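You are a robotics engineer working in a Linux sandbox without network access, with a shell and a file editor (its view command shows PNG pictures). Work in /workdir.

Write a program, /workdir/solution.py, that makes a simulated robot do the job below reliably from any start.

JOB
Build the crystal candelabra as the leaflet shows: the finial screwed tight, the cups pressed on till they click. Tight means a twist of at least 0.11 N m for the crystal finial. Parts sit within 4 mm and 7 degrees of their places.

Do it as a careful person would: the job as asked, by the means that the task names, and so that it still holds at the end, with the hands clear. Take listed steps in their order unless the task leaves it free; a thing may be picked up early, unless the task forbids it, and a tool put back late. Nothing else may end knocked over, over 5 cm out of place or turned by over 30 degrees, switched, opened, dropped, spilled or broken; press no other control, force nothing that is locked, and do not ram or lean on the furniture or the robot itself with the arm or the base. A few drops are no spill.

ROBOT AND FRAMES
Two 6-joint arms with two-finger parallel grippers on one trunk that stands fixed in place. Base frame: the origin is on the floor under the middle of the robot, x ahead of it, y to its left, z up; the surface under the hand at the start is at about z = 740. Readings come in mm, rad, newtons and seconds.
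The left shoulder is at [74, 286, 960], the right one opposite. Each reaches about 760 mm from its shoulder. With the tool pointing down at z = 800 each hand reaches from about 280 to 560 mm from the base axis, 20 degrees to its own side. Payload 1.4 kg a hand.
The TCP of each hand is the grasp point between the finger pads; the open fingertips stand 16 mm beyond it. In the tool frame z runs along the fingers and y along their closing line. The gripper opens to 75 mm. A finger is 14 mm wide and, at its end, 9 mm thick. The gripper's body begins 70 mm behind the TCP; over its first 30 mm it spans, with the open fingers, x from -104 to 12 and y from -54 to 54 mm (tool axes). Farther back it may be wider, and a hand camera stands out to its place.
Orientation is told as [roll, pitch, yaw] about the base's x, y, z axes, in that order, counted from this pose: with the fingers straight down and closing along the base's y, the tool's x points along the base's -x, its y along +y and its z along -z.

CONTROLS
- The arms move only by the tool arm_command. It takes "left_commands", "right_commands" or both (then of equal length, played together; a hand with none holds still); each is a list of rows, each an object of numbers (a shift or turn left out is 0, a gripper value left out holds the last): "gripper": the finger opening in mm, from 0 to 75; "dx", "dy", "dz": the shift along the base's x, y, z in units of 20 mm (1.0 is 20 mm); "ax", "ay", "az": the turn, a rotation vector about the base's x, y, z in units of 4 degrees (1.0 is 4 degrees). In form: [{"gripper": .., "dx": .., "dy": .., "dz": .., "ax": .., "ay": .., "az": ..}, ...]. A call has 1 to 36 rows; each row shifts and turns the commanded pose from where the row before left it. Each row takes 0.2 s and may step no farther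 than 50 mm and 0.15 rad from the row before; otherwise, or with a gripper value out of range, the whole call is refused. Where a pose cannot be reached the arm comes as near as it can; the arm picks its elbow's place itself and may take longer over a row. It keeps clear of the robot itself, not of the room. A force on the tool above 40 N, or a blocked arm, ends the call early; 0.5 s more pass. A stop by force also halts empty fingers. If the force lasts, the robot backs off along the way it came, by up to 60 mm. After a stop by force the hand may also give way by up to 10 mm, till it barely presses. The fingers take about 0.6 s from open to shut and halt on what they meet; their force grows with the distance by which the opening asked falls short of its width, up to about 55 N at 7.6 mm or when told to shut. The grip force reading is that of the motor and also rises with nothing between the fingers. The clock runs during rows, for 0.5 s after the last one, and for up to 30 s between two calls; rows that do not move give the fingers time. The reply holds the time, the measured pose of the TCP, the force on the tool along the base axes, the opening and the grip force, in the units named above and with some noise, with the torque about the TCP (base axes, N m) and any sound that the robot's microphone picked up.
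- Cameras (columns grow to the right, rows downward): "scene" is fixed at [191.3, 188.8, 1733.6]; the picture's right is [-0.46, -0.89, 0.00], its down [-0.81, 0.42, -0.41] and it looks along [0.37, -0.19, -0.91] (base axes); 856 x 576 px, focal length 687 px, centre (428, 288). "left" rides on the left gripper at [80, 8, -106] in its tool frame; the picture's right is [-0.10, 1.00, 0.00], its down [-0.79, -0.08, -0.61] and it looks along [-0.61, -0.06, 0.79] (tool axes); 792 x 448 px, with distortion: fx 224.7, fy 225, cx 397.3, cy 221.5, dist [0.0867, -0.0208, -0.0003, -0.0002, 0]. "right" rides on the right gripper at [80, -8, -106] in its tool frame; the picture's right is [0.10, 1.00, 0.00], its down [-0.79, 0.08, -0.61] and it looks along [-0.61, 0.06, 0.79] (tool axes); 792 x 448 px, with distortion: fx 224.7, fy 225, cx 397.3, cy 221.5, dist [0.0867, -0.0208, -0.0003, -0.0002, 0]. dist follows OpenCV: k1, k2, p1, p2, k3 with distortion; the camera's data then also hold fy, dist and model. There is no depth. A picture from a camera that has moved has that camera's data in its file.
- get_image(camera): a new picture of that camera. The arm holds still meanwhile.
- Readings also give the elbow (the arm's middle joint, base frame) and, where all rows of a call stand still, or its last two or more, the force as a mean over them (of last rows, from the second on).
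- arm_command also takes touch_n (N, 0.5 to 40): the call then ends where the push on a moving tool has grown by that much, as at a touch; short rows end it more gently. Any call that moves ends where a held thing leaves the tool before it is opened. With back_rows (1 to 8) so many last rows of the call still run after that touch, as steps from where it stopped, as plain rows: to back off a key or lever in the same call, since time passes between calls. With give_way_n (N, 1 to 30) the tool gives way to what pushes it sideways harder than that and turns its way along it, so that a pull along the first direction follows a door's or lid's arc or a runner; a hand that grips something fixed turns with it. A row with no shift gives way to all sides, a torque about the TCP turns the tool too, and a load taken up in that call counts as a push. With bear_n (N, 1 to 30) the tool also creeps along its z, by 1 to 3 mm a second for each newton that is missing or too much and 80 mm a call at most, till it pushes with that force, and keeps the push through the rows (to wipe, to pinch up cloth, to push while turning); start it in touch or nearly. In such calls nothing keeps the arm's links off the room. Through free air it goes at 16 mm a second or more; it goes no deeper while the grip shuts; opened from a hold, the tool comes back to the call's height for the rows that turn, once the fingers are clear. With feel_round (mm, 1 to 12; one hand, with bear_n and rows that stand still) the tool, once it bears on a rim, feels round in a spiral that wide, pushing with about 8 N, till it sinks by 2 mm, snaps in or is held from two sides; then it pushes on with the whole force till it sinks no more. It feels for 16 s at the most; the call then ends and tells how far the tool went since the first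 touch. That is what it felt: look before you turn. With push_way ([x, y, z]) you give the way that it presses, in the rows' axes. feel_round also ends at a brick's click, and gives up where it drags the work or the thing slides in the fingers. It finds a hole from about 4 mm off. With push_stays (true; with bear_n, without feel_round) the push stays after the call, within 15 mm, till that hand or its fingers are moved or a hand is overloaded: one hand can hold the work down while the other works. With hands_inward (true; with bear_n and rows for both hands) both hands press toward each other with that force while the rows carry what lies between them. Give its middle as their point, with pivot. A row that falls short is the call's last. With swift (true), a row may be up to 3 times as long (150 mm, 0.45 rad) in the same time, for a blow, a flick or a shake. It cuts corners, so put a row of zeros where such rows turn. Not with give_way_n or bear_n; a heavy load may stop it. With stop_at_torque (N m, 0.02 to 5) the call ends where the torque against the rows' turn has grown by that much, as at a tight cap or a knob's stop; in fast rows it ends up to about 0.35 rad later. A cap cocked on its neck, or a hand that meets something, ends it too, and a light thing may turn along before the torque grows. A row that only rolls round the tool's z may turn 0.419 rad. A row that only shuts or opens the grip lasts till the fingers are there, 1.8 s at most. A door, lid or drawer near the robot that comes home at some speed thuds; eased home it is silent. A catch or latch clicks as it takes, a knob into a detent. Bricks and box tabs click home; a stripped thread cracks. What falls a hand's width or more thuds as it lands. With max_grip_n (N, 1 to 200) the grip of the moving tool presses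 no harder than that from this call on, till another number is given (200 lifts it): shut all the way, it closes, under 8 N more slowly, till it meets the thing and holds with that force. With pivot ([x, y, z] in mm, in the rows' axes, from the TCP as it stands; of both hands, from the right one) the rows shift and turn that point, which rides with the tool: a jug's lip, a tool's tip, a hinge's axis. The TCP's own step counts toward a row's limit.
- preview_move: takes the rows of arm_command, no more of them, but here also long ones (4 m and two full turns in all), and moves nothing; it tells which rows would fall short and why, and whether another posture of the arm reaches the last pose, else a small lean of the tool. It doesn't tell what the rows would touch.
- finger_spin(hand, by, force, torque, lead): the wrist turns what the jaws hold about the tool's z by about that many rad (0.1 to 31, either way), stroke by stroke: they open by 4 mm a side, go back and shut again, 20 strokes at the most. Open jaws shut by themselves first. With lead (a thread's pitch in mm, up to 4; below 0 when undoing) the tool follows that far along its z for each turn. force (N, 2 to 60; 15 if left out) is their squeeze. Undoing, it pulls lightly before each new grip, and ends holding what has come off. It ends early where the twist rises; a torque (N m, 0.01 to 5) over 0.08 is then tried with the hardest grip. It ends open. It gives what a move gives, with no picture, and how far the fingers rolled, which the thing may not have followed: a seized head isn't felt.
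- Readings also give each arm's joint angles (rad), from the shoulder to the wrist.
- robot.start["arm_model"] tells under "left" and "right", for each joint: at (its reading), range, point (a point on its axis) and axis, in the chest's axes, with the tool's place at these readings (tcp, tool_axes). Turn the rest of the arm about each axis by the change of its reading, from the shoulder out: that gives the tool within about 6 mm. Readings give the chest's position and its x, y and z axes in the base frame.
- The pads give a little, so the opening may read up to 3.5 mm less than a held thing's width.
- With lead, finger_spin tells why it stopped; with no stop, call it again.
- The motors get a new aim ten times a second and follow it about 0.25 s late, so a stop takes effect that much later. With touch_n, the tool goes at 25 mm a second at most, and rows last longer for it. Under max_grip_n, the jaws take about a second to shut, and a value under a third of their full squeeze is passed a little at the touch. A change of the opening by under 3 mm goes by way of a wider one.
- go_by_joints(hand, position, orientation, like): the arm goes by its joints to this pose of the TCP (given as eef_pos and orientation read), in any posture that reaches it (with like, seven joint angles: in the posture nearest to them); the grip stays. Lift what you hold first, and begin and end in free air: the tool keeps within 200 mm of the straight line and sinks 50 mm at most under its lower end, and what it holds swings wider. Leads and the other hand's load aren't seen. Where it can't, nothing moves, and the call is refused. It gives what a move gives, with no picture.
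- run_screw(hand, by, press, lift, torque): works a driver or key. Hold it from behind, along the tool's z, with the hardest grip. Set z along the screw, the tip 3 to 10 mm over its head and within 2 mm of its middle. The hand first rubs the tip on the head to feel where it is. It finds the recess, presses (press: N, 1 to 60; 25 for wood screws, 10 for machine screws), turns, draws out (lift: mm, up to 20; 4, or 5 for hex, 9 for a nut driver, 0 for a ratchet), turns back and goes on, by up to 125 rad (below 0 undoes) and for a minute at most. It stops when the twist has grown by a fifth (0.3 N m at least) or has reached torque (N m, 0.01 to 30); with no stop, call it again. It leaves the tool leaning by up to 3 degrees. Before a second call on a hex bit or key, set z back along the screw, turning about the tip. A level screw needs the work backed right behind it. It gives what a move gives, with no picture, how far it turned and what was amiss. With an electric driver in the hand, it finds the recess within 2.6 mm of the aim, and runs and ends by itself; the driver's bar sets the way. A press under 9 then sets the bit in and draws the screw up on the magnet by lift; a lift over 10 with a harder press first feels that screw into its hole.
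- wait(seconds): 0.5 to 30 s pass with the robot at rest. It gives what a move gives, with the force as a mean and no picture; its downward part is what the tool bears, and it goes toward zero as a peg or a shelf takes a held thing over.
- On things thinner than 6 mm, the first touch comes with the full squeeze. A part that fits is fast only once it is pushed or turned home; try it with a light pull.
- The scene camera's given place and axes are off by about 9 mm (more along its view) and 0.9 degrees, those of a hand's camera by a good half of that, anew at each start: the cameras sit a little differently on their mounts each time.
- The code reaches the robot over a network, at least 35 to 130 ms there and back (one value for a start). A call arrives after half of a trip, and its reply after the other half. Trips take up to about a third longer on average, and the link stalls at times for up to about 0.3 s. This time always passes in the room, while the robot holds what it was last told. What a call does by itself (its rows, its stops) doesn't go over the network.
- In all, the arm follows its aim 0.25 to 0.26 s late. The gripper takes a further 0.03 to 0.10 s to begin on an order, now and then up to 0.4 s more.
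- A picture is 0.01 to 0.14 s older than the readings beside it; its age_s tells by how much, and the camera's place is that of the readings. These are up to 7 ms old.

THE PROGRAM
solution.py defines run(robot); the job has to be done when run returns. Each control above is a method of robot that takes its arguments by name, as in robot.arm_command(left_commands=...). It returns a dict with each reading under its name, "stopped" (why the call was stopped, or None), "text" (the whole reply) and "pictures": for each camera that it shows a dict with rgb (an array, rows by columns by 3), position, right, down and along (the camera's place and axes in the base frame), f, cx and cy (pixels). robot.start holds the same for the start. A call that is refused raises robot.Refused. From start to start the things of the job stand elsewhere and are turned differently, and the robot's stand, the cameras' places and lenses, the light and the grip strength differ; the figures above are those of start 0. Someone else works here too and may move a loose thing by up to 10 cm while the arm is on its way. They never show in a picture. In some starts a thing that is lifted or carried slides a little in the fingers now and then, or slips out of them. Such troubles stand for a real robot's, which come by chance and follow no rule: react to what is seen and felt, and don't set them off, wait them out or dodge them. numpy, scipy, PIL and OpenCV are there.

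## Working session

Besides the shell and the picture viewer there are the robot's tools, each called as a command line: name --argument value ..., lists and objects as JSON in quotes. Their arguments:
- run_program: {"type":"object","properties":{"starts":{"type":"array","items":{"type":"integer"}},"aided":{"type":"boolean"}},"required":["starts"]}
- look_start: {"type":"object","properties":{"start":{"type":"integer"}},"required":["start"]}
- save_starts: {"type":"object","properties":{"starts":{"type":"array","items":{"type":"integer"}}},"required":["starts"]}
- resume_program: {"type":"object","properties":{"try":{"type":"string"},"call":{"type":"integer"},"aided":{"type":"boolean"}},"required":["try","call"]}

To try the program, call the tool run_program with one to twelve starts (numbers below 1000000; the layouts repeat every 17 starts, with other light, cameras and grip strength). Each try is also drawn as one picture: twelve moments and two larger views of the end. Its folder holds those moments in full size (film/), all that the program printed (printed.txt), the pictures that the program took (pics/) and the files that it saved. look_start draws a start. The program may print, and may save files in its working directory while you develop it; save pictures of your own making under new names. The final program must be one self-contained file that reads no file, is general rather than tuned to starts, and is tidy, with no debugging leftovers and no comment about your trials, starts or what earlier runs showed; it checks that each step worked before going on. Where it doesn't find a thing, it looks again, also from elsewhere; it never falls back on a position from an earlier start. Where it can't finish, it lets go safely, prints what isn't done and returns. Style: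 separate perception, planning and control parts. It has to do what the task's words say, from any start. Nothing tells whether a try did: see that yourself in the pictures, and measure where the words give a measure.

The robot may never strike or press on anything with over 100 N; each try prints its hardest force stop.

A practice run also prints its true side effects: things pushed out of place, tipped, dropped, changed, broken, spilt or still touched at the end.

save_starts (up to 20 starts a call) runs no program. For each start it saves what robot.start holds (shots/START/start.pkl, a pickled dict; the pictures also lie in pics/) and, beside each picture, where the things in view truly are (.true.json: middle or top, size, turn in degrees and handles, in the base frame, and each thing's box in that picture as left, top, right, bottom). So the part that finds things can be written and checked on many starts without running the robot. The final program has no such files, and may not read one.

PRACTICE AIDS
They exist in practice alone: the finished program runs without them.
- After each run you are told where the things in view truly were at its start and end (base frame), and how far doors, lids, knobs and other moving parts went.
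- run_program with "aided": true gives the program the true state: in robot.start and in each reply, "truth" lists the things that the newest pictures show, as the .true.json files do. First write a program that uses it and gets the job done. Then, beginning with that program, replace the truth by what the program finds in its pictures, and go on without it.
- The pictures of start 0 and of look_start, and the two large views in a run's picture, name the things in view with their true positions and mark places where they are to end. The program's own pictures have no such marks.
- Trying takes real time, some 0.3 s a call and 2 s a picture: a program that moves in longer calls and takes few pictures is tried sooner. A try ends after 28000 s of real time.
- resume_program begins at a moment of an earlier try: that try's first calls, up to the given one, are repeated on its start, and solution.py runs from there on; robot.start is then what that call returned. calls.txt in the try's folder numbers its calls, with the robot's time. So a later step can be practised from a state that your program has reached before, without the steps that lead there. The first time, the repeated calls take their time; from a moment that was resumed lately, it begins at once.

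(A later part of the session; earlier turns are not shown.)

```bash
cd /workdir; cat src/38_scene.py src/35_find.py
```

```text
def is_held(thing):
    return isinstance(thing.parent, Gripper)


def crowded(body, things):
    """Whether one of the things takes up the room of this one."""
    for thing in things:
        x, y, z = unplace(body.world, place(thing.world, thing.kind.skin)).T
        within = np.hypot(x, y) < min(body.kind.radius, 60) - 5
        if (within & (z > 2) & (z < body.kind.height - 2)).any():
            return True
    return False


class Trouble(Exception):
    """A step did not work. The message says what was seen or felt."""


class Impasse(Exception):
    """There is no way on."""


class Scene:
    """What is known of the mat and the things on it, kept up to date from the hand cameras.

    Missing things are those whose place is not known. Upset ones have been lost at some time.
    """

    SEEN, SURELY_SEEN = 0.3, 0.45

    def __init__(self, link, arms):
        self.link, self.arms, self.mat = link, arms, None
        self.kit = [kind.body(np.eye(4)) for kind in (FOOT, RACK) + LEAFLET_ORDER
                    for _ in range(kind.count)]
        self.foot, self.rack, self.crown = (
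            next(thing for thing in self.kit if thing.kind is kind) for kind in (FOOT, RACK, CROWN))
        self.seats, self.holes = leaflet_seats(self.foot, self.crown), rack_holes(self.rack)
        self.missing, self.upset, self.refuted = list(self.kit), set(), []

    @property
    def things(self):
        """The things whose places are known."""
        missing = set(self.missing)
        return [thing for thing in self.kit if missing.isdisjoint(thing.lineage())]

    @property
    def level(self):
        return self.mat.position[2]

    def ground(self, points):
        """The height of the mat or the table under each of the points."""
        beside = (np.abs(unplace(self.mat.world, points)[:, :2]) > MAT_SIZE / 2 + 2).any(axis=1)
        return self.level - MAT_THICKNESS * beside

    def occupant(self, seat):
        for thing in self.kit:
            if thing.kind is seat.kind and thing.parent is seat.bearer:
                if np.linalg.norm(thing.position - seat.point()) < 20:
                    return thing
        return None

    def unfinished(self):
        """The seats that lack their part, or whose part is yet to be made fast.

        They come in the leaflet's order, and within a step from the far side to the near.
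        """
        seats = [seat for seat in self.seats for part in [self.occupant(seat)]
                 if not part or (seat.kind in (FINIAL, CUP) and not part.fixed)]
        return sorted(seats, key=lambda seat: (LEAFLET_ORDER.index(seat.kind),
                                               -np.linalg.norm(seat.point()[:2])))

    def seat_for(self, part):
        return next(seat for seat in self.unfinished() if seat.kind is part.kind)

    def spares(self, kind):
        return [thing for thing in self.things
                if thing.kind is kind and thing.parent in (None, self.rack)]

    def hands(self):
        return [piece for arm in self.arms for piece in arm.gripper.pieces]

    def views(self, arms):
        return [View(self.link.picture(arm.side), arm.gripper.camera) for arm in arms]

    def find_mat(self, views):
        """Fixes the common frame by the mat, as both hands see it."""
        rough = rough_mat(views, TABLE_HEIGHT)
        if rough is None:
            return False
        guesses = [arm.gripper.world for arm in self.arms]
        results = []
        for nudge in ((0, 0), (25, 0), (-25, 0), (0, 30), (0, -30)):
            mat = Body('mat', MAT, rough @ pose((*nudge, 0)))
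            for arm, guess in zip(self.arms, guesses):
                arm.gripper.world = guess
            loose = {mat: freedom(60, 0, 8, lift=12),
                     **{arm.gripper: freedom(6, 3, 3) for arm in self.arms}}
            outlines = fit(views, [mat], loose, (50, 30, 16, 8, 3), self.hands())
            results.append((min(outline.support(mat)[0] for outline in outlines), mat,
                            [(arm.gripper.world, arm.gripper.doubt) for arm in self.arms]))
            if results[-1][0] > 0.55:
                break
        support, mat, hands = max(results, key=first)
        for arm, guess, (frame, doubt) in zip(self.arms, guesses, hands):
            arm.gripper.world, arm.gripper.doubt = (frame if support > self.SEEN else guess), doubt
            if support > self.SEEN:
                arm.learn()
        self.mat = mat if support > self.SEEN else None
        return self.mat is not None

    def look(self, arms, loose=None, reaches=(10, 5, 3), guesses=None):
        """Takes a picture with each arm, and fits the hands and the loose things to them.

        Guesses lists, for some of the loose things, other poses on their bearers to start from.
        """
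        loose, guesses, views = loose or {}, guesses or {}, self.views(arms)
        adrift = {*guesses, *(arm.gripper for arm in self.arms),
                  *(body for body, slack in loose.items() if slack[0] > 2)}
        unsure = [thing for thing in self.things if adrift.intersection(thing.lineage())]
        steady = [thing for thing in self.things if thing not in unsure]
        for arm, view in zip(arms, views):
            register(arm, view, self.mat, steady, self.hands() + unsure)
        hands = {arm.gripper: arm.doubt() for arm in arms}
        for _ in range(2):
            for body, frames in guesses.items():
                others = self.hands() + [thing for thing in self.things if thing is not body]
                choose_guess(views, body, [body.local] + frames, loose[body], others)
            outlines = fit(views, [self.mat] + self.things, hands | loose, reaches, self.hands())
            gone = [thing for thing in self.things
                    if thing.parent is None and verdict(outlines, thing) < 0]
            astray = verdict(outlines, self.mat) < 0
            if astray or not [thing for thing in gone if self.follow(views, thing)]:
                break
        for arm, outline in zip(arms, outlines):
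            if is_anchored(outline, self.mat):
                arm.learn()
            arm.refresh()
        return outlines

    def follow(self, views, thing):
        """Looks round its old place for a thing that may have been moved. Tells if it is found."""
        if lean_of(thing.world) > 10 * DEG:
            return False
        others = [other for other in self.things if thing not in other.lineage()]
        floor = pose(thing.position, self.mat.world[:3, :3])
        found = self.strewn(views, thing.kind, [0], floor, (125, 125), others + self.hands())
        for score, body in sorted(found, key=first, reverse=True):
            if score > self.SURELY_SEEN and not crowded(body, others):
                self.adopt(thing, body)
                return True
        return False

    def snapshot(self, arm):
        """A view from where the arm is now, that stays valid when the arm has moved on."""
        view = self.look([arm])[0].view
        view.camera = Body('camera', world=view.camera.world)
        view.covers = [Body(piece.name, piece.solids, piece.world) for piece in self.hands()
                       if piece is not arm.gripper.camera]
        return view

    def strewn(self, views, kind, leans, floor, area, others):
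        """Bodies of the kind that may lie within an area about the floor's origin, with scores.

        Upright ones are favoured, and so is the rack, which its load hides in part.
        """
        blinds = [blind_spots(view, others) for view in views]
        places = grid(kind, floor, area)
        places[:, 2] = self.ground(places)
        return [(score + 0.03 * (lean == 0) + 0.06 * (kind is RACK), body) for lean in leans
                for score, body in candidates(views, blinds, kind, places, others, lean)]

    def seated(self, views, seat):
        """A body in the seat, after its score."""
        body = seat.kind.body(seat.frame())
        body.rest_on(seat.bearer)
        yaws = np.arange(0, seat.kind.yaw_period or 1e-6, 10 * DEG)
        guesses = [body.local @ upright(0, 0, 0, yaw) for yaw in yaws]
        slack = freedom(0.7, 0.7, 5 * (len(yaws) > 1), lift=3 if seat in self.seats else 0.3)
        return choose_guess(views, body, guesses, slack, self.things), body

    def take_stock(self, views, least, fallen):
        """Checks the loose things against the views, and seeks those that are missing.

        A find needs the least score. Only with fallen are things sought that are not upright.
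        """
        if self.rack in self.things:
            self.follow(views, self.rack)
        for thing in self.kit:
            threaded = thing.kind in BEADS and thing.parent is self.foot
            if thing in self.things and not (thing.fixed or threaded or is_held(thing)):
                others = [other for other in self.things if other is not thing]
                outlines = fit(views, [thing], {thing: freedom(1, lift=0)}, (4, 3), others)
                if verdict(outlines, thing) and mean_support(outlines, thing) < self.SEEN:
                    self.lose(thing)
        for group in ((FOOT,), (RACK,), (CROWN,), (DROP, CANDLE), BEADS + (FINIAL, CUP)):
            found = []
            for kind in {thing.kind for thing in self.missing if thing.kind in group}:
                found += [self.seated(views, seat) for seat in self.vacancies(kind)]
                if fallen or not kind.sunk:
                    found += self.strewn(views, kind, kind.rests if fallen else [0], self.mat.world,
                                         MAT_SIZE / 2 + (110 if fallen else 40), self.things)
            found = [(score - self.discredit(body), body) for score, body in found]
            for score, body in sorted(found, key=first, reverse=True):
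                thing = next((thing for thing in self.missing if thing.kind is body.kind), None)
                if thing and score > least and (body.parent or not crowded(body, self.things)):
                    self.adopt(thing, body)

    def vacancies(self, kind):
        """The empty holes for the kind, and its empty seats if the work has got as far as them."""
        due = self.unfinished()
        reached = LEAFLET_ORDER[:LEAFLET_ORDER.index(due[0].kind) + 1] if due else LEAFLET_ORDER
        return [seat for seat in self.holes + (self.seats if kind in reached else [])
                if seat.kind is kind and seat.bearer in self.things and not self.occupant(seat)]

    def discredit(self, body):
        """What it counts against a find that a closer look has shown nothing there before."""
        return 0.08 * sum(kind is body.kind and alike(kind, frame, body.world)
                          for kind, frame in self.refuted)

    def adopt(self, thing, body):
        """Takes the body that was found for the thing, turned no more than its shape asks for.

        The round foot keeps the mat's axes.
        """
        yaws = np.arange(0, 2 * np.pi, thing.kind.yaw_period or 2 * np.pi)
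        frame = min((body.world @ upright(0, 0, 0, yaw) for yaw in yaws),
                    key=lambda frame: np.linalg.norm(difference(frame, thing.world)[3:]))
        thing.parent = body.parent
        thing.world = pose(body.position, (self.mat.world if thing is self.foot else frame)[:3, :3])
        if thing in self.missing:
            self.missing.remove(thing)

    def assign(self, part, seat):
        """Takes the part to be sitting in the seat from now on."""
        if part.parent is not seat.bearer:
            yaw = yaw_of(inverse(seat.frame()) @ part.world)
            part.rest_on(seat.bearer, seat.local @ upright(0, 0, 0, yaw))

    def lose(self, thing):
        """Gives up what is known of the thing's place, so that it is sought anew."""
        if not is_held(thing):
            self.refuted.append((thing.kind, thing.world))
        thing.rest_on(None)
        self.upset.add(thing)
        if thing not in self.missing:
            self.missing.append(thing)
def calibrate_mount(gripper, views):
    """Finds where the camera truly sits on the hand, from the outlines of the open fingers."""
    camera, marks = gripper.camera, gripper.fingers + [gripper.rail]
    stated, results = gripper.stated_mount, []
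    for x, z in ((0, 0), (-7, 0), (7, 0), (0, -9), (0, 9), (-7, 9), (7, 9), (-7, -9), (7, -9)):
        camera.local = shifted(stated, (x, 0, z))
        outlines = fit(views, marks, {camera: freedom(6, 0.4, 0.4)}, (40, 20, 10, 4), clear=True)
        results.append((min(mean_support(outlines, mark) for mark in marks), camera.local))
    camera.local = pose(max(results, key=first)[1][:3, 3], stated[:3, :3])
    outlines = fit(views, marks, {camera: freedom(6, 0.4, 0.4)}, (5, 3), clear=True)
    return min(mean_support(outlines, finger) for finger in gripper.fingers)


def is_anchored(outline, mat):
    """Whether the picture bears out the camera's pose, by the mat or by the things as a whole."""
    return max(outline.quality(), mean_support([outline], mat)) > 0.46


def register(arm, view, mat, things, others):
    """Fits the hand's pose to its view of the mat and the things.

    Where that fails it is sought more widely, and if found, the arm forgets what it had learnt.
    """
    def attempt(frame, slack, reaches):
        hand.world = frame
        return fit([view], [mat] + things, {hand: slack}, reaches, others)[0]

    hand, expected, doubt = arm.gripper, arm.gripper.world, arm.doubt()
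    wide = doubt[:3].max() + 200 * doubt[3:].max() > 9
    if is_anchored(attempt(expected, doubt, (30, 16, 8) if wide else (14, 7)), mat):
        return
    fitted, finds = hand.world, []
    for tilt, k in [(0, 0), *itertools.product((6, 12), range(6))]:
        frame = turned(expected, tilt * DEG * heading(k * np.pi / 3), hand.camera.position)
        outline = attempt(frame, freedom(15, 4, 4), (50, 25, 12, 6))
        if outline.quality() > 0.47 and verdict([outline], mat) >= 0:
            finds.append((outline.quality(), hand.world))
    hand.world = max(finds, key=first)[1] if finds else fitted
    if finds:
        arm.forget()


def rough_mat(views, height):
    """The pose at which a mat of its size covers the most felt in the views, or None."""
    points = []
    for view in views:
        mask = np.uint8(view.colours['felt'] > 0.6)
        mask = cv2.morphologyEx(mask, cv2.MORPH_OPEN, np.ones((5, 5)))
        rows, columns = np.nonzero(mask[::3, ::3])
        if len(rows):
            points.append(view.on_level(3 * np.c_[columns, rows], height)[:, :2])
    if sum(map(len, points)) < 300:
        return None
    points, cell, best = np.vstack(points), 8.0, (0, None)
    middle, bins = np.median(points, axis=0), np.arange(-75.5, 76) * cell
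    for yaw in np.arange(-90, 90, 3) * DEG:
        axes = turn(UP * yaw)[:2, :2]
        felt = np.float32(np.histogram2d(*((points - middle) @ axes).T, bins)[0] > 0)
        cover = cv2.blur(felt, tuple(int(n) for n in MAT_SIZE[::-1] / cell))
        cover = cv2.GaussianBlur(cover, (0, 0), 2)
        if cover.max() > best[0]:
            centre = (np.array(np.unravel_index(cover.argmax(), cover.shape)) - 75) * cell
            best = (cover.max(), upright(*middle + axes @ centre, height, yaw))
    return best[1]


def sweep(view, body, places, blind, tolerance):
    """With the body at each place: how many rim points the view bears out, and should show."""
    found, expected = np.zeros((2, len(places)))
    home = body.world
    tiles = np.unique(np.round(places[:, :2] / 80), axis=0, return_inverse=True)[1].ravel()
    for tile in np.unique(tiles):
        chosen = np.nonzero(tiles == tile)[0]
        body.world = pose(places[chosen].mean(axis=0), home[:3, :3])
        outline = Outline(view, [body], spacing=4, clear=len(body.solids) < 3)
        rim = np.nonzero(outline.rim & (outline.colour != ''))[0]
        rim = rim[::len(rim) // 70 + 1]
        if not len(rim):
            continue
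        pixels = view.project(outline.points[rim] + (places[chosen] - body.position)[:, None])
        reach = 1 + tolerance * np.linalg.norm(outline.rate[rim], axis=1, keepdims=True)
        across = outline.normal[rim] * reach
        inner, outer = view.read(view.rgb, pixels - across), view.read(view.rgb, pixels + across)
        contrast = ((inner - outer) ** 2).sum(axis=2)
        trust = contrast / (contrast + (8 + 0.1 * inner.mean(axis=2)) ** 2)
        for colour in set(outline.colour[rim]):
            mine = outline.colour[rim] == colour
            inside = view.read(view.colours[colour], (pixels - across)[:, mine])
            outside = view.read(view.colours[colour], (pixels + across)[:, mine])
            trust[:, mine] *= inside * (1 - 0.7 * outside)
        seen = view.shows(pixels) * (1 - view.read(blind, pixels))
        found[chosen], expected[chosen] = (trust * seen).sum(axis=1), seen.sum(axis=1)
    body.world = home
    return found, expected


def blind_spots(view, bodies):
    """An image that is 1 where one of the bodies stands before the mat."""
    step = 4
    pixels = np.stack(np.meshgrid(*(np.arange(0, n, step) + 1.5 for n in view.size)), -1)
    ends = view.camera.position + 2000 * unit(view.rays(pixels))
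    hidden = view.hidden(ends, bodies).reshape(pixels.shape[:2])
    return cv2.resize(np.float32(hidden), tuple(view.size))


def coverage(views, blinds, marks, places):
    """For the marks, points with a colour each, shifted to each place: the share that show it."""
    found, expected = np.zeros((2, len(places)))
    for view, blind in zip(views, blinds):
        for point, colour in marks:
            pixels = view.project(places + point)
            u, v = np.clip(pixels.round(), 0, view.size - 1).astype(int).T
            seen = view.shows(pixels) * (1 - blind[v, u])
            found += seen * view.colours[colour][v, u]
            expected += seen
    return found / (expected + 0.25 * len(marks))


def marks_in(kind, frame, count):
    """So many points inside a thing of the kind in that pose, each with its colour."""
    marks = [(point, solid.colour) for solid in kind.solids if solid.colour
             for point in place(frame, solid.centre + 0.6 * (solid.skin() - solid.centre))]
    return [marks[int(i)] for i in np.linspace(0, len(marks) - 1, count + 2)[1:-1]]


def grid_step(kind):
    return float(np.clip(kind.radius / 15, 3, 7))


def grid(kind, floor, area):
    """Places on the floor, within a half length and a half width of its origin."""
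    x, y = np.meshgrid(*(np.arange(-half, half, grid_step(kind)) for half in area))
    return place(floor, np.c_[x.ravel(), y.ravel(), np.zeros(x.size)])


def attitudes(kind, lean):
    """The poses that a thing of the kind can have over a place, with that lean."""
    if np.sin(lean) > 0.1:
        yaws = np.arange(0, 2 * np.pi, 10 / kind.height)
    else:
        yaws = np.arange(0, kind.yaw_period or 1e-6, grid_step(kind) / kind.radius)
    return [upright(0, 0, 0, yaw) @ kind.resting(lean) for yaw in yaws]


def likely_poses(views, blinds, kind, places, frames):
    """Of a kind's poses over the places, those that suit the views best, each with its score."""
    if len(frames) > 1:
        main = kind.solids[-1 if kind is FINIAL else 0]
        middle = UP * place(frames[0], main.centre)[2]
        fitting = coverage(views, blinds, [(middle, main.colour)], places)
        if main.colour == 'pale':
            fitting *= coverage(views, blinds, [(middle, 'odd')], places)
        places = places[np.argsort(-fitting)[:700]]
    count = 24 if kind.yaw_period else 8
    covered = np.array([coverage(views, blinds, marks_in(kind, frame, count), places)
                        for frame in frames])
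    least = 0.22 if kind.sunk else 0.3
    if len(frames) > 1:
        least = np.sort(covered, axis=None)[-40 if kind.yaw_period else -3000]
    guesses = []
    for frame, likely in zip(frames, covered >= least):
        if likely.any():
            origins = places[likely] + frame[:3, 3]
            found, expected = np.sum([sweep(view, kind.body(frame), origins, blind,
                                            0.55 * grid_step(kind))
                                      for view, blind in zip(views, blinds)], axis=0)
            scores = found / (expected + 12)
            guesses += [(scores[i], pose(origins[i], frame[:3, :3]))
                        for i in np.argsort(-scores)[:900]]
    return sorted(guesses, key=first, reverse=True)


def alike(kind, a, b):
    """Whether two poses of a thing are too close to be worth trying both."""
    apart = np.linalg.norm(kind.middle(a) - kind.middle(b))
    return apart < np.clip(kind.radius, 14, 40) and a[:3, 2] @ b[:3, 2] > 0.9


def candidates(views, blinds, kind, places, others, lean=0.0):
    """Bodies of the kind, with that lean on one of the places, each with how well it is seen."""
    frames = attitudes(kind, lean)
    slack = freedom(grid_step(kind), 0, 5 * (len(frames) > 1), lift=0)
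    results, tried = [], []
    for score, frame in likely_poses(views, blinds, kind, places, frames):
        if len(results) >= 3 * kind.count + 4 or score < 0.12:
            break
        if not any(alike(kind, frame, other) for other in tried):
            fits = []
            for reaches in [(6, 3), (24, 12, 6, 3)] if kind.yaw_period else [(6, 3)]:
                body = kind.body(frame)
                outlines = fit(views, [body], {body: slack}, reaches, others)
                fits.append(((score + mean_support(outlines, body)) / 2, body))
            results.append(max(fits, key=first))
            tried += [frame, results[-1][1].world]
    return results


def slips_of(part):
    """Poses in the hand that a part may have after sliding down between the pads."""
    return [inverse(part.parent.world) @ raised(part.world, -slid) for slid in (4, 8, 12, 17, 23)]


def topplings_of(part):
    """Other poses in which a part on the floor could be resting at the same place."""
    kind = part.kind
    middle = kind.middle(part.world)
    floor = upright(*middle[:2], kind.lowest(part.world), azimuth(part.world[:3, 2]))
    if kind.height > 4 * kind.radius:
        return [turned(part.world, UP * np.pi, middle)]
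    return [floor @ upright(0, 0, 0, yaw) @ kind.resting(lean) for lean in kind.rests
            for yaw in np.arange(0, 360 if np.sin(lean) > 0.1 else 1, 45) * DEG]
```

```bash
cd /workdir; cat src/10_geometry.py src/20_kit.py
```

```text
"""Builds the crystal candelabra: ball, spacer, barrel, crown, finial, drops, cups, candles.

Perception fits the outlines of the kit's shapes to the pictures of the two hand cameras.
That locates the cameras, the parts and whatever a hand holds in one common frame.
Planning picks the hand poses, and control moves the arms there and feels the parts home.
Lengths are in mm, angles in rad unless a name says otherwise, forces in N.
"""
import itertools

import cv2
import numpy as np
from scipy.spatial import ConvexHull
from scipy.spatial.transform import Rotation

# ======================================================================== geometry

UP = np.array([0.0, 0.0, 1.0])
FINGERS_DOWN = np.diag([-1.0, 1.0, -1.0])
DEG = np.pi / 180


def unit(v):
    v = np.asarray(v, float)
    return v / np.maximum(np.linalg.norm(v, axis=-1, keepdims=True), 1e-12)


def turn(rotvec):
    return cv2.Rodrigues(np.asarray(rotvec, float))[0]


def rotvec_of(rotation):
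    return cv2.Rodrigues(np.ascontiguousarray(rotation))[0].ravel()


def pose(position=(0, 0, 0), rotation=None):
    result = np.eye(4)
    result[:3, 3] = position
    if rotation is not None:
        result[:3, :3] = rotation
    return result


def upright(x, y, z, yaw=0.0):
    return pose((x, y, z), turn(UP * yaw))


def inverse(frame):
    return pose(-frame[:3, 3] @ frame[:3, :3], frame[:3, :3].T)


def place(frame, points):
    return np.asarray(points, float) @ frame[:3, :3].T + frame[:3, 3]


def unplace(frame, points):
    return (np.asarray(points, float) - frame[:3, 3]) @ frame[:3, :3]


def shifted(frame, shift):
    return pose(frame[:3, 3] + shift, frame[:3, :3])


def raised(frame, height):
    return shifted(frame, UP * height)


def drawn_back(frame, distance):
    return frame @ pose((0, 0, -distance))


def turned(frame, rotvec, about=None):
    about = frame[:3, 3] if about is None else about
    rotation = turn(rotvec)
    return pose(about + rotation @ (frame[:3, 3] - about), rotation @ frame[:3, :3])


def difference(a, b):
    """Shift and rotation vector that take pose b to pose a."""
    return np.r_[a[:3, 3] - b[:3, 3], rotvec_of(a[:3, :3] @ b[:3, :3].T)]


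def stepped(frame, step):
    return shifted(turned(frame, step[3:]), step[:3])


def swing(a, b):
    """The shortest rotation vector from direction a to direction b."""
    axis = np.cross(unit(a), unit(b))
    if np.linalg.norm(axis) < 1e-9 and np.dot(a, b) < 0:
        return np.pi * unit(np.cross(a, (0.6, 0.48, 0.64)))
    return unit(axis) * np.arctan2(np.linalg.norm(axis), unit(a) @ unit(b))


def yaw_of(frame):
    return azimuth(frame[:, 0])


def lean_of(frame):
    return np.arccos(np.clip(frame[2, 2], -1, 1))


def wrapped(angle, period=2 * np.pi):
    return (angle + period / 2) % period - period / 2


def azimuth(vector):
    return np.arctan2(vector[1], vector[0])


def heading(angle):
    return np.array([np.cos(angle), np.sin(angle), 0.0])


def first(pair):
    return pair[0]


def spread(start, end, spacing):
    """Points along a line at about that spacing."""
    count = int(np.clip(np.linalg.norm(end - start) / spacing, 1, 120))
    share = (np.arange(count) + 0.5) / count
    return start + share[:, None] * (end - start)


class Lathe:
    """A solid of revolution. Its profile (radius, height) runs from below round the outside.

    Slack is how far the true outline may be from the model's; None if it is not to be looked for.
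    """

    hollow = False

    def __init__(self, profile, colour=None, slack=0.15, creases=(), at=(0, 0, 0), axis=UP):
        self.profile = np.array(profile, float)
        self.colour, self.slack = colour, slack
        self.crease = np.isin(np.arange(1, len(profile) - 1), creases)
        self.frame = pose(at, turn(swing(UP, axis)))
        self.run = np.diff(self.profile, axis=0)
        self.normal = unit(self.run[:, ::-1] * (1, -1))
        low, high = self.profile[:, 1].min(), self.profile[:, 1].max()
        self.centre = place(self.frame, (0, 0, (low + high) / 2))
        self.radius = np.hypot(self.profile[:, 0].max(), (high - low) / 2)

    def outline(self, eye, spacing):
        """Points of the visible edges, their tangents, and outward directions (0 at creases)."""
        eye = unplace(self.frame, eye)
        r, z = self.profile.T
        count = int(np.clip(2 * np.pi * r.max() / spacing, 8, 140))
        angle = (np.arange(count) + 0.5) * 2 * np.pi / count
        radial = np.c_[np.cos(angle), np.sin(angle), np.zeros(count)]
        nr, nz = self.normal.T
        level = nr * r[:-1] - nz * (eye[2] - z[:-1])
        facing = nr[:, None] * (radial @ eye) > level[:, None]
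        convex = self.run[:-1, 0] * self.run[1:, 1] > self.run[:-1, 1] * self.run[1:, 0]
        rim = (facing[:-1] != facing[1:]) & convex[:, None]
        crease = facing[:-1] & facing[1:] & self.crease[:, None]
        thinned = np.arange(count) % np.maximum(1, r.max() // np.maximum(r[1:-1], 1))[:, None] == 0
        i, k = np.nonzero((rim | crease) & thinned)
        mean = self.normal[i] + self.normal[i + 1]
        points = [radial[k] * r[i + 1, None] + UP * z[i + 1, None]]
        tangents = [np.cross(UP, radial[k])]
        outward = [(radial[k] * mean[:, :1] + UP * mean[:, 1:]) * rim[i, k, None]]
        away = np.hypot(eye[0], eye[1])
        for i in np.nonzero((np.abs(level) < nr * away) & (self.run[:, 1] > 0.6 * spacing))[0]:
            for side in (-1, 1):
                out = heading(azimuth(eye) + side * np.arccos(level[i] / (nr[i] * away)))
                start, end = out * r[i] + UP * z[i], out * r[i + 1] + UP * z[i + 1]
                points.append(spread(start, end, spacing))
                tangents.append(np.tile(unit(end - start), (len(points[-1]), 1)))
                outward.append(np.tile(out, (len(points[-1]), 1)))
        rotation = self.frame[:3, :3].T
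        return (place(self.frame, np.vstack(points)), np.vstack(tangents) @ rotation,
                np.vstack(outward) @ rotation)

    def hides(self, eye, points, grow):
        """Which sight lines from the eye to the points pass through the solid."""
        eye = unplace(self.frame, eye)
        ray = unplace(self.frame, points) - eye
        wall = self.run[:, 1] > 0.3
        r, z = self.profile[:-1][wall].T[:, :, None]
        dr, dz = self.run[wall].T[:, :, None]
        rise = np.where(np.abs(ray[:, 2]) < 1e-6, 1e-6, ray[:, 2])
        inset = min(grow, 0) * np.minimum(dz, 1) / 2
        a, b = (z - inset - eye[2]) / rise, (z + dz + inset - eye[2]) / rise
        entry, last = np.maximum(np.minimum(a, b), 0), np.minimum(np.maximum(a, b), 1)
        slope = dr / dz
        r0 = r + slope * (eye[2] - z) + grow * np.hypot(1, slope)
        r1 = slope * rise
        square = ray[:, 0] ** 2 + ray[:, 1] ** 2 - r1 ** 2
        linear = ray[:, :2] @ eye[:2] - r0 * r1
        nearest = np.clip(-linear / np.maximum(square, 1e-9), entry, last)
        inside = np.zeros(entry.shape, bool)
        for t in (entry, last, nearest):
            inside |= (np.hypot(eye[0] + t * ray[:, 0], eye[1] + t * ray[:, 1]) < r0 + t * r1)
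        return (inside & (entry < last)).any(axis=0)

    def skin(self, count=10):
        """Points spread over the surface."""
        ring = np.array([heading(2 * np.pi * k / count) for k in range(count)])
        steps = np.vstack([self.profile] + [spread(a, b, 8.0) for a, b in
                                            zip(self.profile, self.profile[1:])])
        ring = ring[:1] * 0 if self.profile[:, 0].max() < 3.5 else ring
        points = steps[:, None, :1] * ring + steps[:, None, 1:] * UP
        return place(self.frame, points.reshape(-1, 3))


class Hull:
    """A convex solid. Edges lists the pairs of corners to look for; all rims if left out."""

    hollow = False

    def __init__(self, corners, colour=None, slack=0.15, edges=None):
        self.corners = np.array(corners, float)
        self.colour, self.slack = colour, slack
        hull = ConvexHull(self.corners)
        self.planes = hull.equations
        self.edges = [(*np.delete(face, k), i, j)
                      for i, face in enumerate(hull.simplices)
                      for k, j in enumerate(hull.neighbors[i])
                      if i < j and self.planes[i, :3] @ self.planes[j, :3] < 0.9999]
        self.lines = {line for face in hull.simplices
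                      for line in itertools.combinations(sorted(face), 2)}
        if edges is not None:
            wanted = [set(edge) for edge in edges]
            self.edges = [edge for edge in self.edges if set(edge[:2]) in wanted]
        self.centre = self.corners.mean(axis=0)
        self.radius = np.linalg.norm(self.corners - self.centre, axis=1).max()

    def outline(self, eye, spacing):
        facing = self.planes @ np.r_[eye, 1] > 0
        points, tangents, outward = ([np.zeros((0, 3))] for _ in range(3))
        for a, b, i, j in self.edges:
            if facing[i] != facing[j]:
                start, end = self.corners[a], self.corners[b]
                points.append(spread(start, end, spacing))
                tangents.append(np.tile(unit(end - start), (len(points[-1]), 1)))
                mean = self.planes[i, :3] + self.planes[j, :3]
                outward.append(np.tile(mean, (len(points[-1]), 1)))
        return np.vstack(points), np.vstack(tangents), np.vstack(outward)

    def hides(self, eye, points, grow):
        gap = (self.planes @ np.r_[eye, 1] - grow)[:, None]
        closing = self.planes[:, :3] @ (eye - points).T
        t = gap / np.where(np.abs(closing) < 1e-9, 1e-9, closing)
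        entry = np.where(closing >= 0, t, 0).max(axis=0)
        return np.maximum(entry, 0) < np.minimum(np.where(closing < 0, t, 1).min(axis=0), 1)

    def skin(self):
        lines = [spread(self.corners[a], self.corners[b], 14.0) for a, b in self.lines]
        return np.vstack([self.corners] + lines)

    def distance(self, points):
        """A lower bound of the points' distance from the solid, negative inside it."""
        return (points @ self.planes[:, :3].T + self.planes[:, 3]).max(axis=1)


class Wire:
    """A run of edges through the points, which hides nothing. Outward points off the thing."""

    hollow = True

    def __init__(self, points, outward, colour=None, slack=0.1):
        self.points, self.outward = np.array(points, float), outward
        self.colour, self.slack = colour, slack
        self.centre = self.points.mean(axis=0)

    def outline(self, eye, spacing):
        runs = [(spread(a, b, spacing), unit(b - a)) for a, b in zip(self.points, self.points[1:])]
        points = np.vstack([points for points, _ in runs])
        tangents = np.vstack([np.tile(tangent, (len(points), 1)) for points, tangent in runs])
        return points, tangents, np.tile(self.outward, (len(points), 1))


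def block(x, y, z, colour=None, slack=0.15, edges=None):
    return Hull([(a, b, c) for c in z for b in y for a in x], colour, slack, edges)


def prism(radius, low, high):
    return Hull([heading(k * np.pi / 6) * radius * 1.035 + UP * z for k in range(12)
                 for z in (low, high)])


def tube(start, end, radius, colour=None, slack=0.3):
    run = np.subtract(end, start)
    return Lathe([(radius, 0), (radius, np.linalg.norm(run))], colour, slack, at=start, axis=run)


class Body:
    """A rigid thing made of solids. Its pose is kept relative to the body that bears it.

    It is fixed if it can't come off that body any more.
    """

    def __init__(self, name, solids=(), world=None, parent=None, kind=None):
        self.name, self.solids, self.parent, self.kind = name, list(solids), parent, kind
        self.doubt, self.fixed = np.zeros(6), False
        self.world = np.eye(4) if world is None else world

    @property
    def world(self):
        return self.local if self.parent is None else self.parent.world @ self.local

    @world.setter
    def world(self, frame):
        self.local = frame if self.parent is None else inverse(self.parent.world) @ frame

    @property
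    def position(self):
        return self.world[:3, 3]

    def rest_on(self, parent, local=None):
        """Hands the body over to a new bearer, in its present pose unless one is given."""
        world = self.world
        self.parent = parent
        self.world = world if local is None else parent.world @ local

    def lineage(self):
        """The body, its bearer, that one's bearer and so on."""
        return [self] + (self.parent.lineage() if self.parent else [])


# ========================================================== the kit and the grippers


class Kind:
    """A kind of part: its shape, standing on the origin, and how a hand holds it.

    The fingers close on its axis at grip_height, grip_depth beyond the TCP. Its width there is
    width. In the kit it stands shelf above the mat and sunk deep in the rack. Rests lists the
    leans, in degrees, at which it can stay on the mat.
    """

    def __init__(self, name, solids, count=1, width=0.0, grip_height=0.0, grip_depth=4.0,
                 squeeze=40.0, shelf=0.0, sunk=0.0, yaw_period=None, weight=0.0, rests=(0,)):
        self.name, self.solids, self.count, self.width = name, solids, count, width
        self.grip_height, self.grip_depth, self.squeeze = grip_height, grip_depth, squeeze
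        self.shelf, self.sunk, self.yaw_period, self.weight = shelf, sunk, yaw_period, weight
        self.rests = np.array(rests) * DEG
        self.skin = np.vstack([solid.skin() for solid in solids])
        self.radius = np.linalg.norm(self.skin[:, :2], axis=1).max()
        self.height = self.skin[:, 2].max()
        self.envelope = [prism(self.radius, 0, self.height)]

    def body(self, world):
        return Body(self.name, self.solids, world, kind=self)

    def resting(self, lean):
        """Its pose on a floor, with its middle over the origin and its top leaning towards x."""
        frame = pose(rotation=turn((0, lean, 0))) @ pose(-UP * self.height / 2)
        return raised(frame, -self.lowest(frame))

    def middle(self, frame):
        return place(frame, UP * self.height / 2)

    def lowest(self, frame):
        return place(frame, self.skin)[:, 2].min()

    def flipped(self, frame):
        return frame @ pose(UP * self.height, turn((0, np.pi, 0)))


PAN_RADIUS, PAN_HEIGHT, PIN_HEIGHT = 85.0, 26.4, 32.7
RING_RADIUS, RING_HEIGHT = 62.0, 31.0
COLLAR_HEIGHT, ROD_HEIGHT, SOCKET_DEPTH = 34.5, 180.0, 20.0
THREAD_PITCH, THREAD_LENGTH = 1.0, 5.5
MAT_SIZE, MAT_THICKNESS = np.array([295.7, 696.0]), 8.0
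TABLE_HEIGHT = 745.0


def crown_solids():
    solids = [Lathe([(0, 0), (12.6, 0), (12.6, 43.5), (0, 43.5)], 'gold')]
    arm = [(10, 16), (37.8, 4.6), (58.8, 4.1), (77.9, 8.9), (87.7, 22.7)]
    branch = [(10, 11.9), (29.9, 16.3), (51.5, 28.2)]
    for quarter in range(4):
        out, between = heading(quarter * np.pi / 2), heading((quarter + 0.5) * np.pi / 2)
        solids += [
            Lathe([(0, 24.9), (17.4, 24.9), (17.4, PAN_HEIGHT), (0, PAN_HEIGHT)], 'gold',
                  at=out * PAN_RADIUS),
            Lathe([(2.8, PAN_HEIGHT), (2.8, PIN_HEIGHT), (0, PIN_HEIGHT)], slack=0.3,
                  at=out * PAN_RADIUS),
            Lathe([(0, 25.1), (10.2, 25.1), (10.2, RING_HEIGHT), (0, RING_HEIGHT)], 'gold',
                  at=between * RING_RADIUS)]
        for way, line, radius in ((out, arm, 3.4), (between, branch, 2.2)):
            points = [way * r + UP * z for r, z in line]
            solids += [tube(a, b, radius, 'gold') for a, b in zip(points, points[1:])]
    return solids


MAT_CORNERS = np.array([(1, -1, 0), (1, 1, 0), (-1, 1, 0), (-1, -1, 0)]) * np.r_[MAT_SIZE / 2, 0]
MAT = [Wire([a, b], unit(a + b), 'felt', 0.2)
       for a, b in zip(MAT_CORNERS, np.roll(MAT_CORNERS, 1, 0))]
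RACK = Kind('rack', [
    block((-15.8, 15.8), (-106, 106), (60.1, 69.9), 'wood'),
    block((-15.8, 96.3), (-106, 106), (0, 8.3), 'wood'),
    block((-15.8, 15.8), (-106, -96.8), (8.3, 60.1), 'wood'),
    block((-15.8, 15.8), (96.8, 106), (8.3, 60.1), 'wood'),
    block((52.8, 96.3), (-106, 106), (8.3, 31.5), 'wood')], yaw_period=2 * np.pi)
FOOT = Kind('foot', [
    Lathe([(0, 0), (60, 0), (60, 13.7), (56.5, 16.2), (52.7, 18.5), (16.9, 24.9),
           (11.7, COLLAR_HEIGHT), (0, COLLAR_HEIGHT)], 'gold'),
    Lathe([(2.9, COLLAR_HEIGHT), (2.9, 168), (2.7, 168), (2.7, 178), (1.6, ROD_HEIGHT),
           (0, ROD_HEIGHT)])])
BALL = Kind('crystal ball bead', [
    Lathe([(0, 0), (10.7, 0), (19.6, 10.3), (19.6, 23.7), (10.7, 34), (0, 34)], 'pale', 0.5)],
    width=39, grip_height=17, squeeze=25, rests=(0, 49, 90))
SPACER = Kind('rhinestone spacer', [
    Lathe([(0, 0), (14.1, 0), (14.1, 13), (5, 13), (0, 13)], 'pale', 0.3, creases=(2, 3))],
    width=28.5, grip_height=10, grip_depth=11, squeeze=25, rests=(0, 90))
BARREL = Kind('pink barrel bead', [
    Lathe([(0, 0), (9.7, 0), (14.1, 12.4), (14.1, 31.6), (9.7, 44), (0, 44)], 'pink', 0.3)],
    width=28, grip_height=22, squeeze=25, rests=(0, 90))
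CROWN = Kind('crown', crown_solids(), width=25, grip_height=37, grip_depth=7, yaw_period=np.pi / 2,
             weight=1.8)
FINIAL = Kind('crystal finial', [
    Lathe([(0, 0), (10.7, 0), (8.8, 16.8)], 'gold'),
    Lathe([(8.8, 16.8), (14.6, 20), (14.6, 32), (8.4, 39), (0, 39)], 'pale', 0.6)],
    width=29.5, grip_height=26, rests=(0, 90, 180))
DROP = Kind('pink crystal drop', [
    Lathe([(0, 0), (4.5, 17.2), (3.2, 58.1)], 'pink', 0.3),
    Lathe([(0, 58.1), (9.1, 58.1), (9.1, 69.5), (4.5, 74), (0, 74)], 'pale', 0.3)],
    count=4, width=18, grip_height=68, grip_depth=11, shelf=12, sunk=58, rests=(84,))
CUP = Kind('candle cup', [
    Lathe([(0, 0), (10.8, 0), (14.5, 11.3), (14.5, 32), (12.1, 32), (0, 32)], 'pale', 0.25,
          creases=(3, 4))], count=4, width=29, grip_height=21, rests=(0, 90, 180))
CANDLE = Kind('white taper candle', [
    Lathe([(0, 0), (10.6, 0), (10.6, 101.9), (4.8, 110), (0, 110)], 'pale')],
    count=4, width=21, grip_height=58, shelf=8, sunk=24, rests=(0, 90))
BEADS = (BALL, SPACER, BARREL)
LEAFLET_ORDER = BEADS + (CROWN, FINIAL, DROP, CUP, CANDLE)


class Seat:
    """A place for one part of a kind on the thing that bears it.

    The part's base enters depth above its place. Tilts lists the hand's tilts, the best first.
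    """

    def __init__(self, kind, bearer, local, depth, tilts=()):
        self.kind, self.bearer, self.local, self.depth = kind, bearer, local, depth
        self.tilts = np.array(tilts) * DEG

    def frame(self, height=0.0):
        return self.bearer.world @ raised(self.local, height)

    def point(self, height=0.0):
        return self.frame(height)[:3, 3]

    def height_of(self, part):
        return unplace(self.frame(), part.position)[2]


def leaflet_seats(foot, crown):
    seats, height = [], COLLAR_HEIGHT
    for kind in BEADS + (CROWN, FINIAL):
        tilts = {CROWN: (35, 40, 30), FINIAL: (40, 35, 45)}.get(kind, (45, 40, 35, 30))
        seats.append(Seat(kind, foot, upright(0, 0, height, 2 * DEG), ROD_HEIGHT - height, tilts))
        height += kind.height
    for quarter in range(4):
        pan = heading(quarter * np.pi / 2) * PAN_RADIUS + UP * PAN_HEIGHT
        ring = heading((quarter + 0.5) * np.pi / 2) * RING_RADIUS + UP * RING_HEIGHT
        socket = pan + UP * (CUP.height - SOCKET_DEPTH)
        seats += [Seat(DROP, crown, pose(ring - UP * DROP.sunk), DROP.sunk, (35, 40, 30, 45, 25)),
                  Seat(CUP, crown, pose(pan), PIN_HEIGHT - PAN_HEIGHT, (30, 35, 25, 40, 45)),
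                  Seat(CANDLE, crown, pose(socket), SOCKET_DEPTH, (50, 55, 45, 60, 40))]
    return seats


def rack_holes(rack):
    return [Seat(kind, rack, pose((x, y, kind.shelf)), kind.sunk)
            for kind, x in ((DROP, 0.0), (CANDLE, 75.0)) for y in (-82.5, -27.5, 27.5, 82.5)]


FULL_OPENING = 75.0
FINGERTIPS = np.array([(7, 0, 16), (-8, 0, 14)])
WRIST_ROOM = Hull([(-44, 0, -160) + 66 * unit(way)
                   for way in itertools.product((-1, 0, 1), repeat=3) if any(way)])


class Gripper(Body):
    """A hand with its fingers and its camera. Its frame is the tool frame."""

    def __init__(self, side, world, camera_world):
        super().__init__(side, [block((-104, 14), (-54, 54), (-100, -62), slack=None),
                                block((-80, -8), (-36, 36), (-290, -100), slack=None),
                                block((-8, 58), (-16, 16), (-130, -110), slack=None)], world)
        self.camera = Body('camera', [block((-22, 22), (-16, 16), (-32, 3), slack=None)],
                           camera_world, self)
        self.stated_mount = self.camera.local
        self.fingers = [Body('finger', self._finger(sign), parent=self) for sign in (1, -1)]
        rail = [(2.1, y if side == 'right' else -y, -71.2) for y in (2, 20)]
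        self.rail = Body('rail', [Wire(rail, UP, 'dark')], world, self)
        self.open_to(FULL_OPENING)

    @staticmethod
    def _finger(sign):
        mirror = np.array([1, sign, 1])
        back = ((7, 7, 16), (-8, 7, 14), (7, 25, -50), (7, 25, -70), (-82, 25, -70))
        corners = [(x, y, z) for x, thickness, z in back for y in (0, thickness)]
        edges = (([(5.5, 3, 14.8), (5.8, 7.4, -11), (6.4, 22.2, -48.1)], (0, 1, 0)),
                 ([(-7, -0.1, 13.2), (-17.3, -0.1, 2), (-36.2, 1.1, -19.4)], (0, -1, 0)),
                 ([(5.6, 0.2, 15.8), (5.6, 2.6, 15.8)], (0, 0, 1)))
        return [Hull(corners * mirror, slack=None)] + [
            Wire(points * mirror, outward * mirror, 'dark') for points, outward in edges]

    def open_to(self, width):
        for finger, sign in zip(self.fingers, (1, -1)):
            finger.local = pose((0, sign * width / 2, 0))

    @property
    def pieces(self):
        return [self, self.camera] + self.fingers

    def shells(self, width):
        """The hand's hulls, each with its pose in the tool frame. The camera's comes first."""
        return ([(self.camera.local, self.camera.solids[0])]
                + [(np.eye(4), hull) for hull in self.solids + [WRIST_ROOM]]
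                + [(pose((0, sign * width / 2, 0)), finger.solids[0])
                   for finger, sign in zip(self.fingers, (1, -1))])

    def skin(self, width):
        return np.vstack([place(frame, hull.skin()) for frame, hull in self.shells(width)])
```

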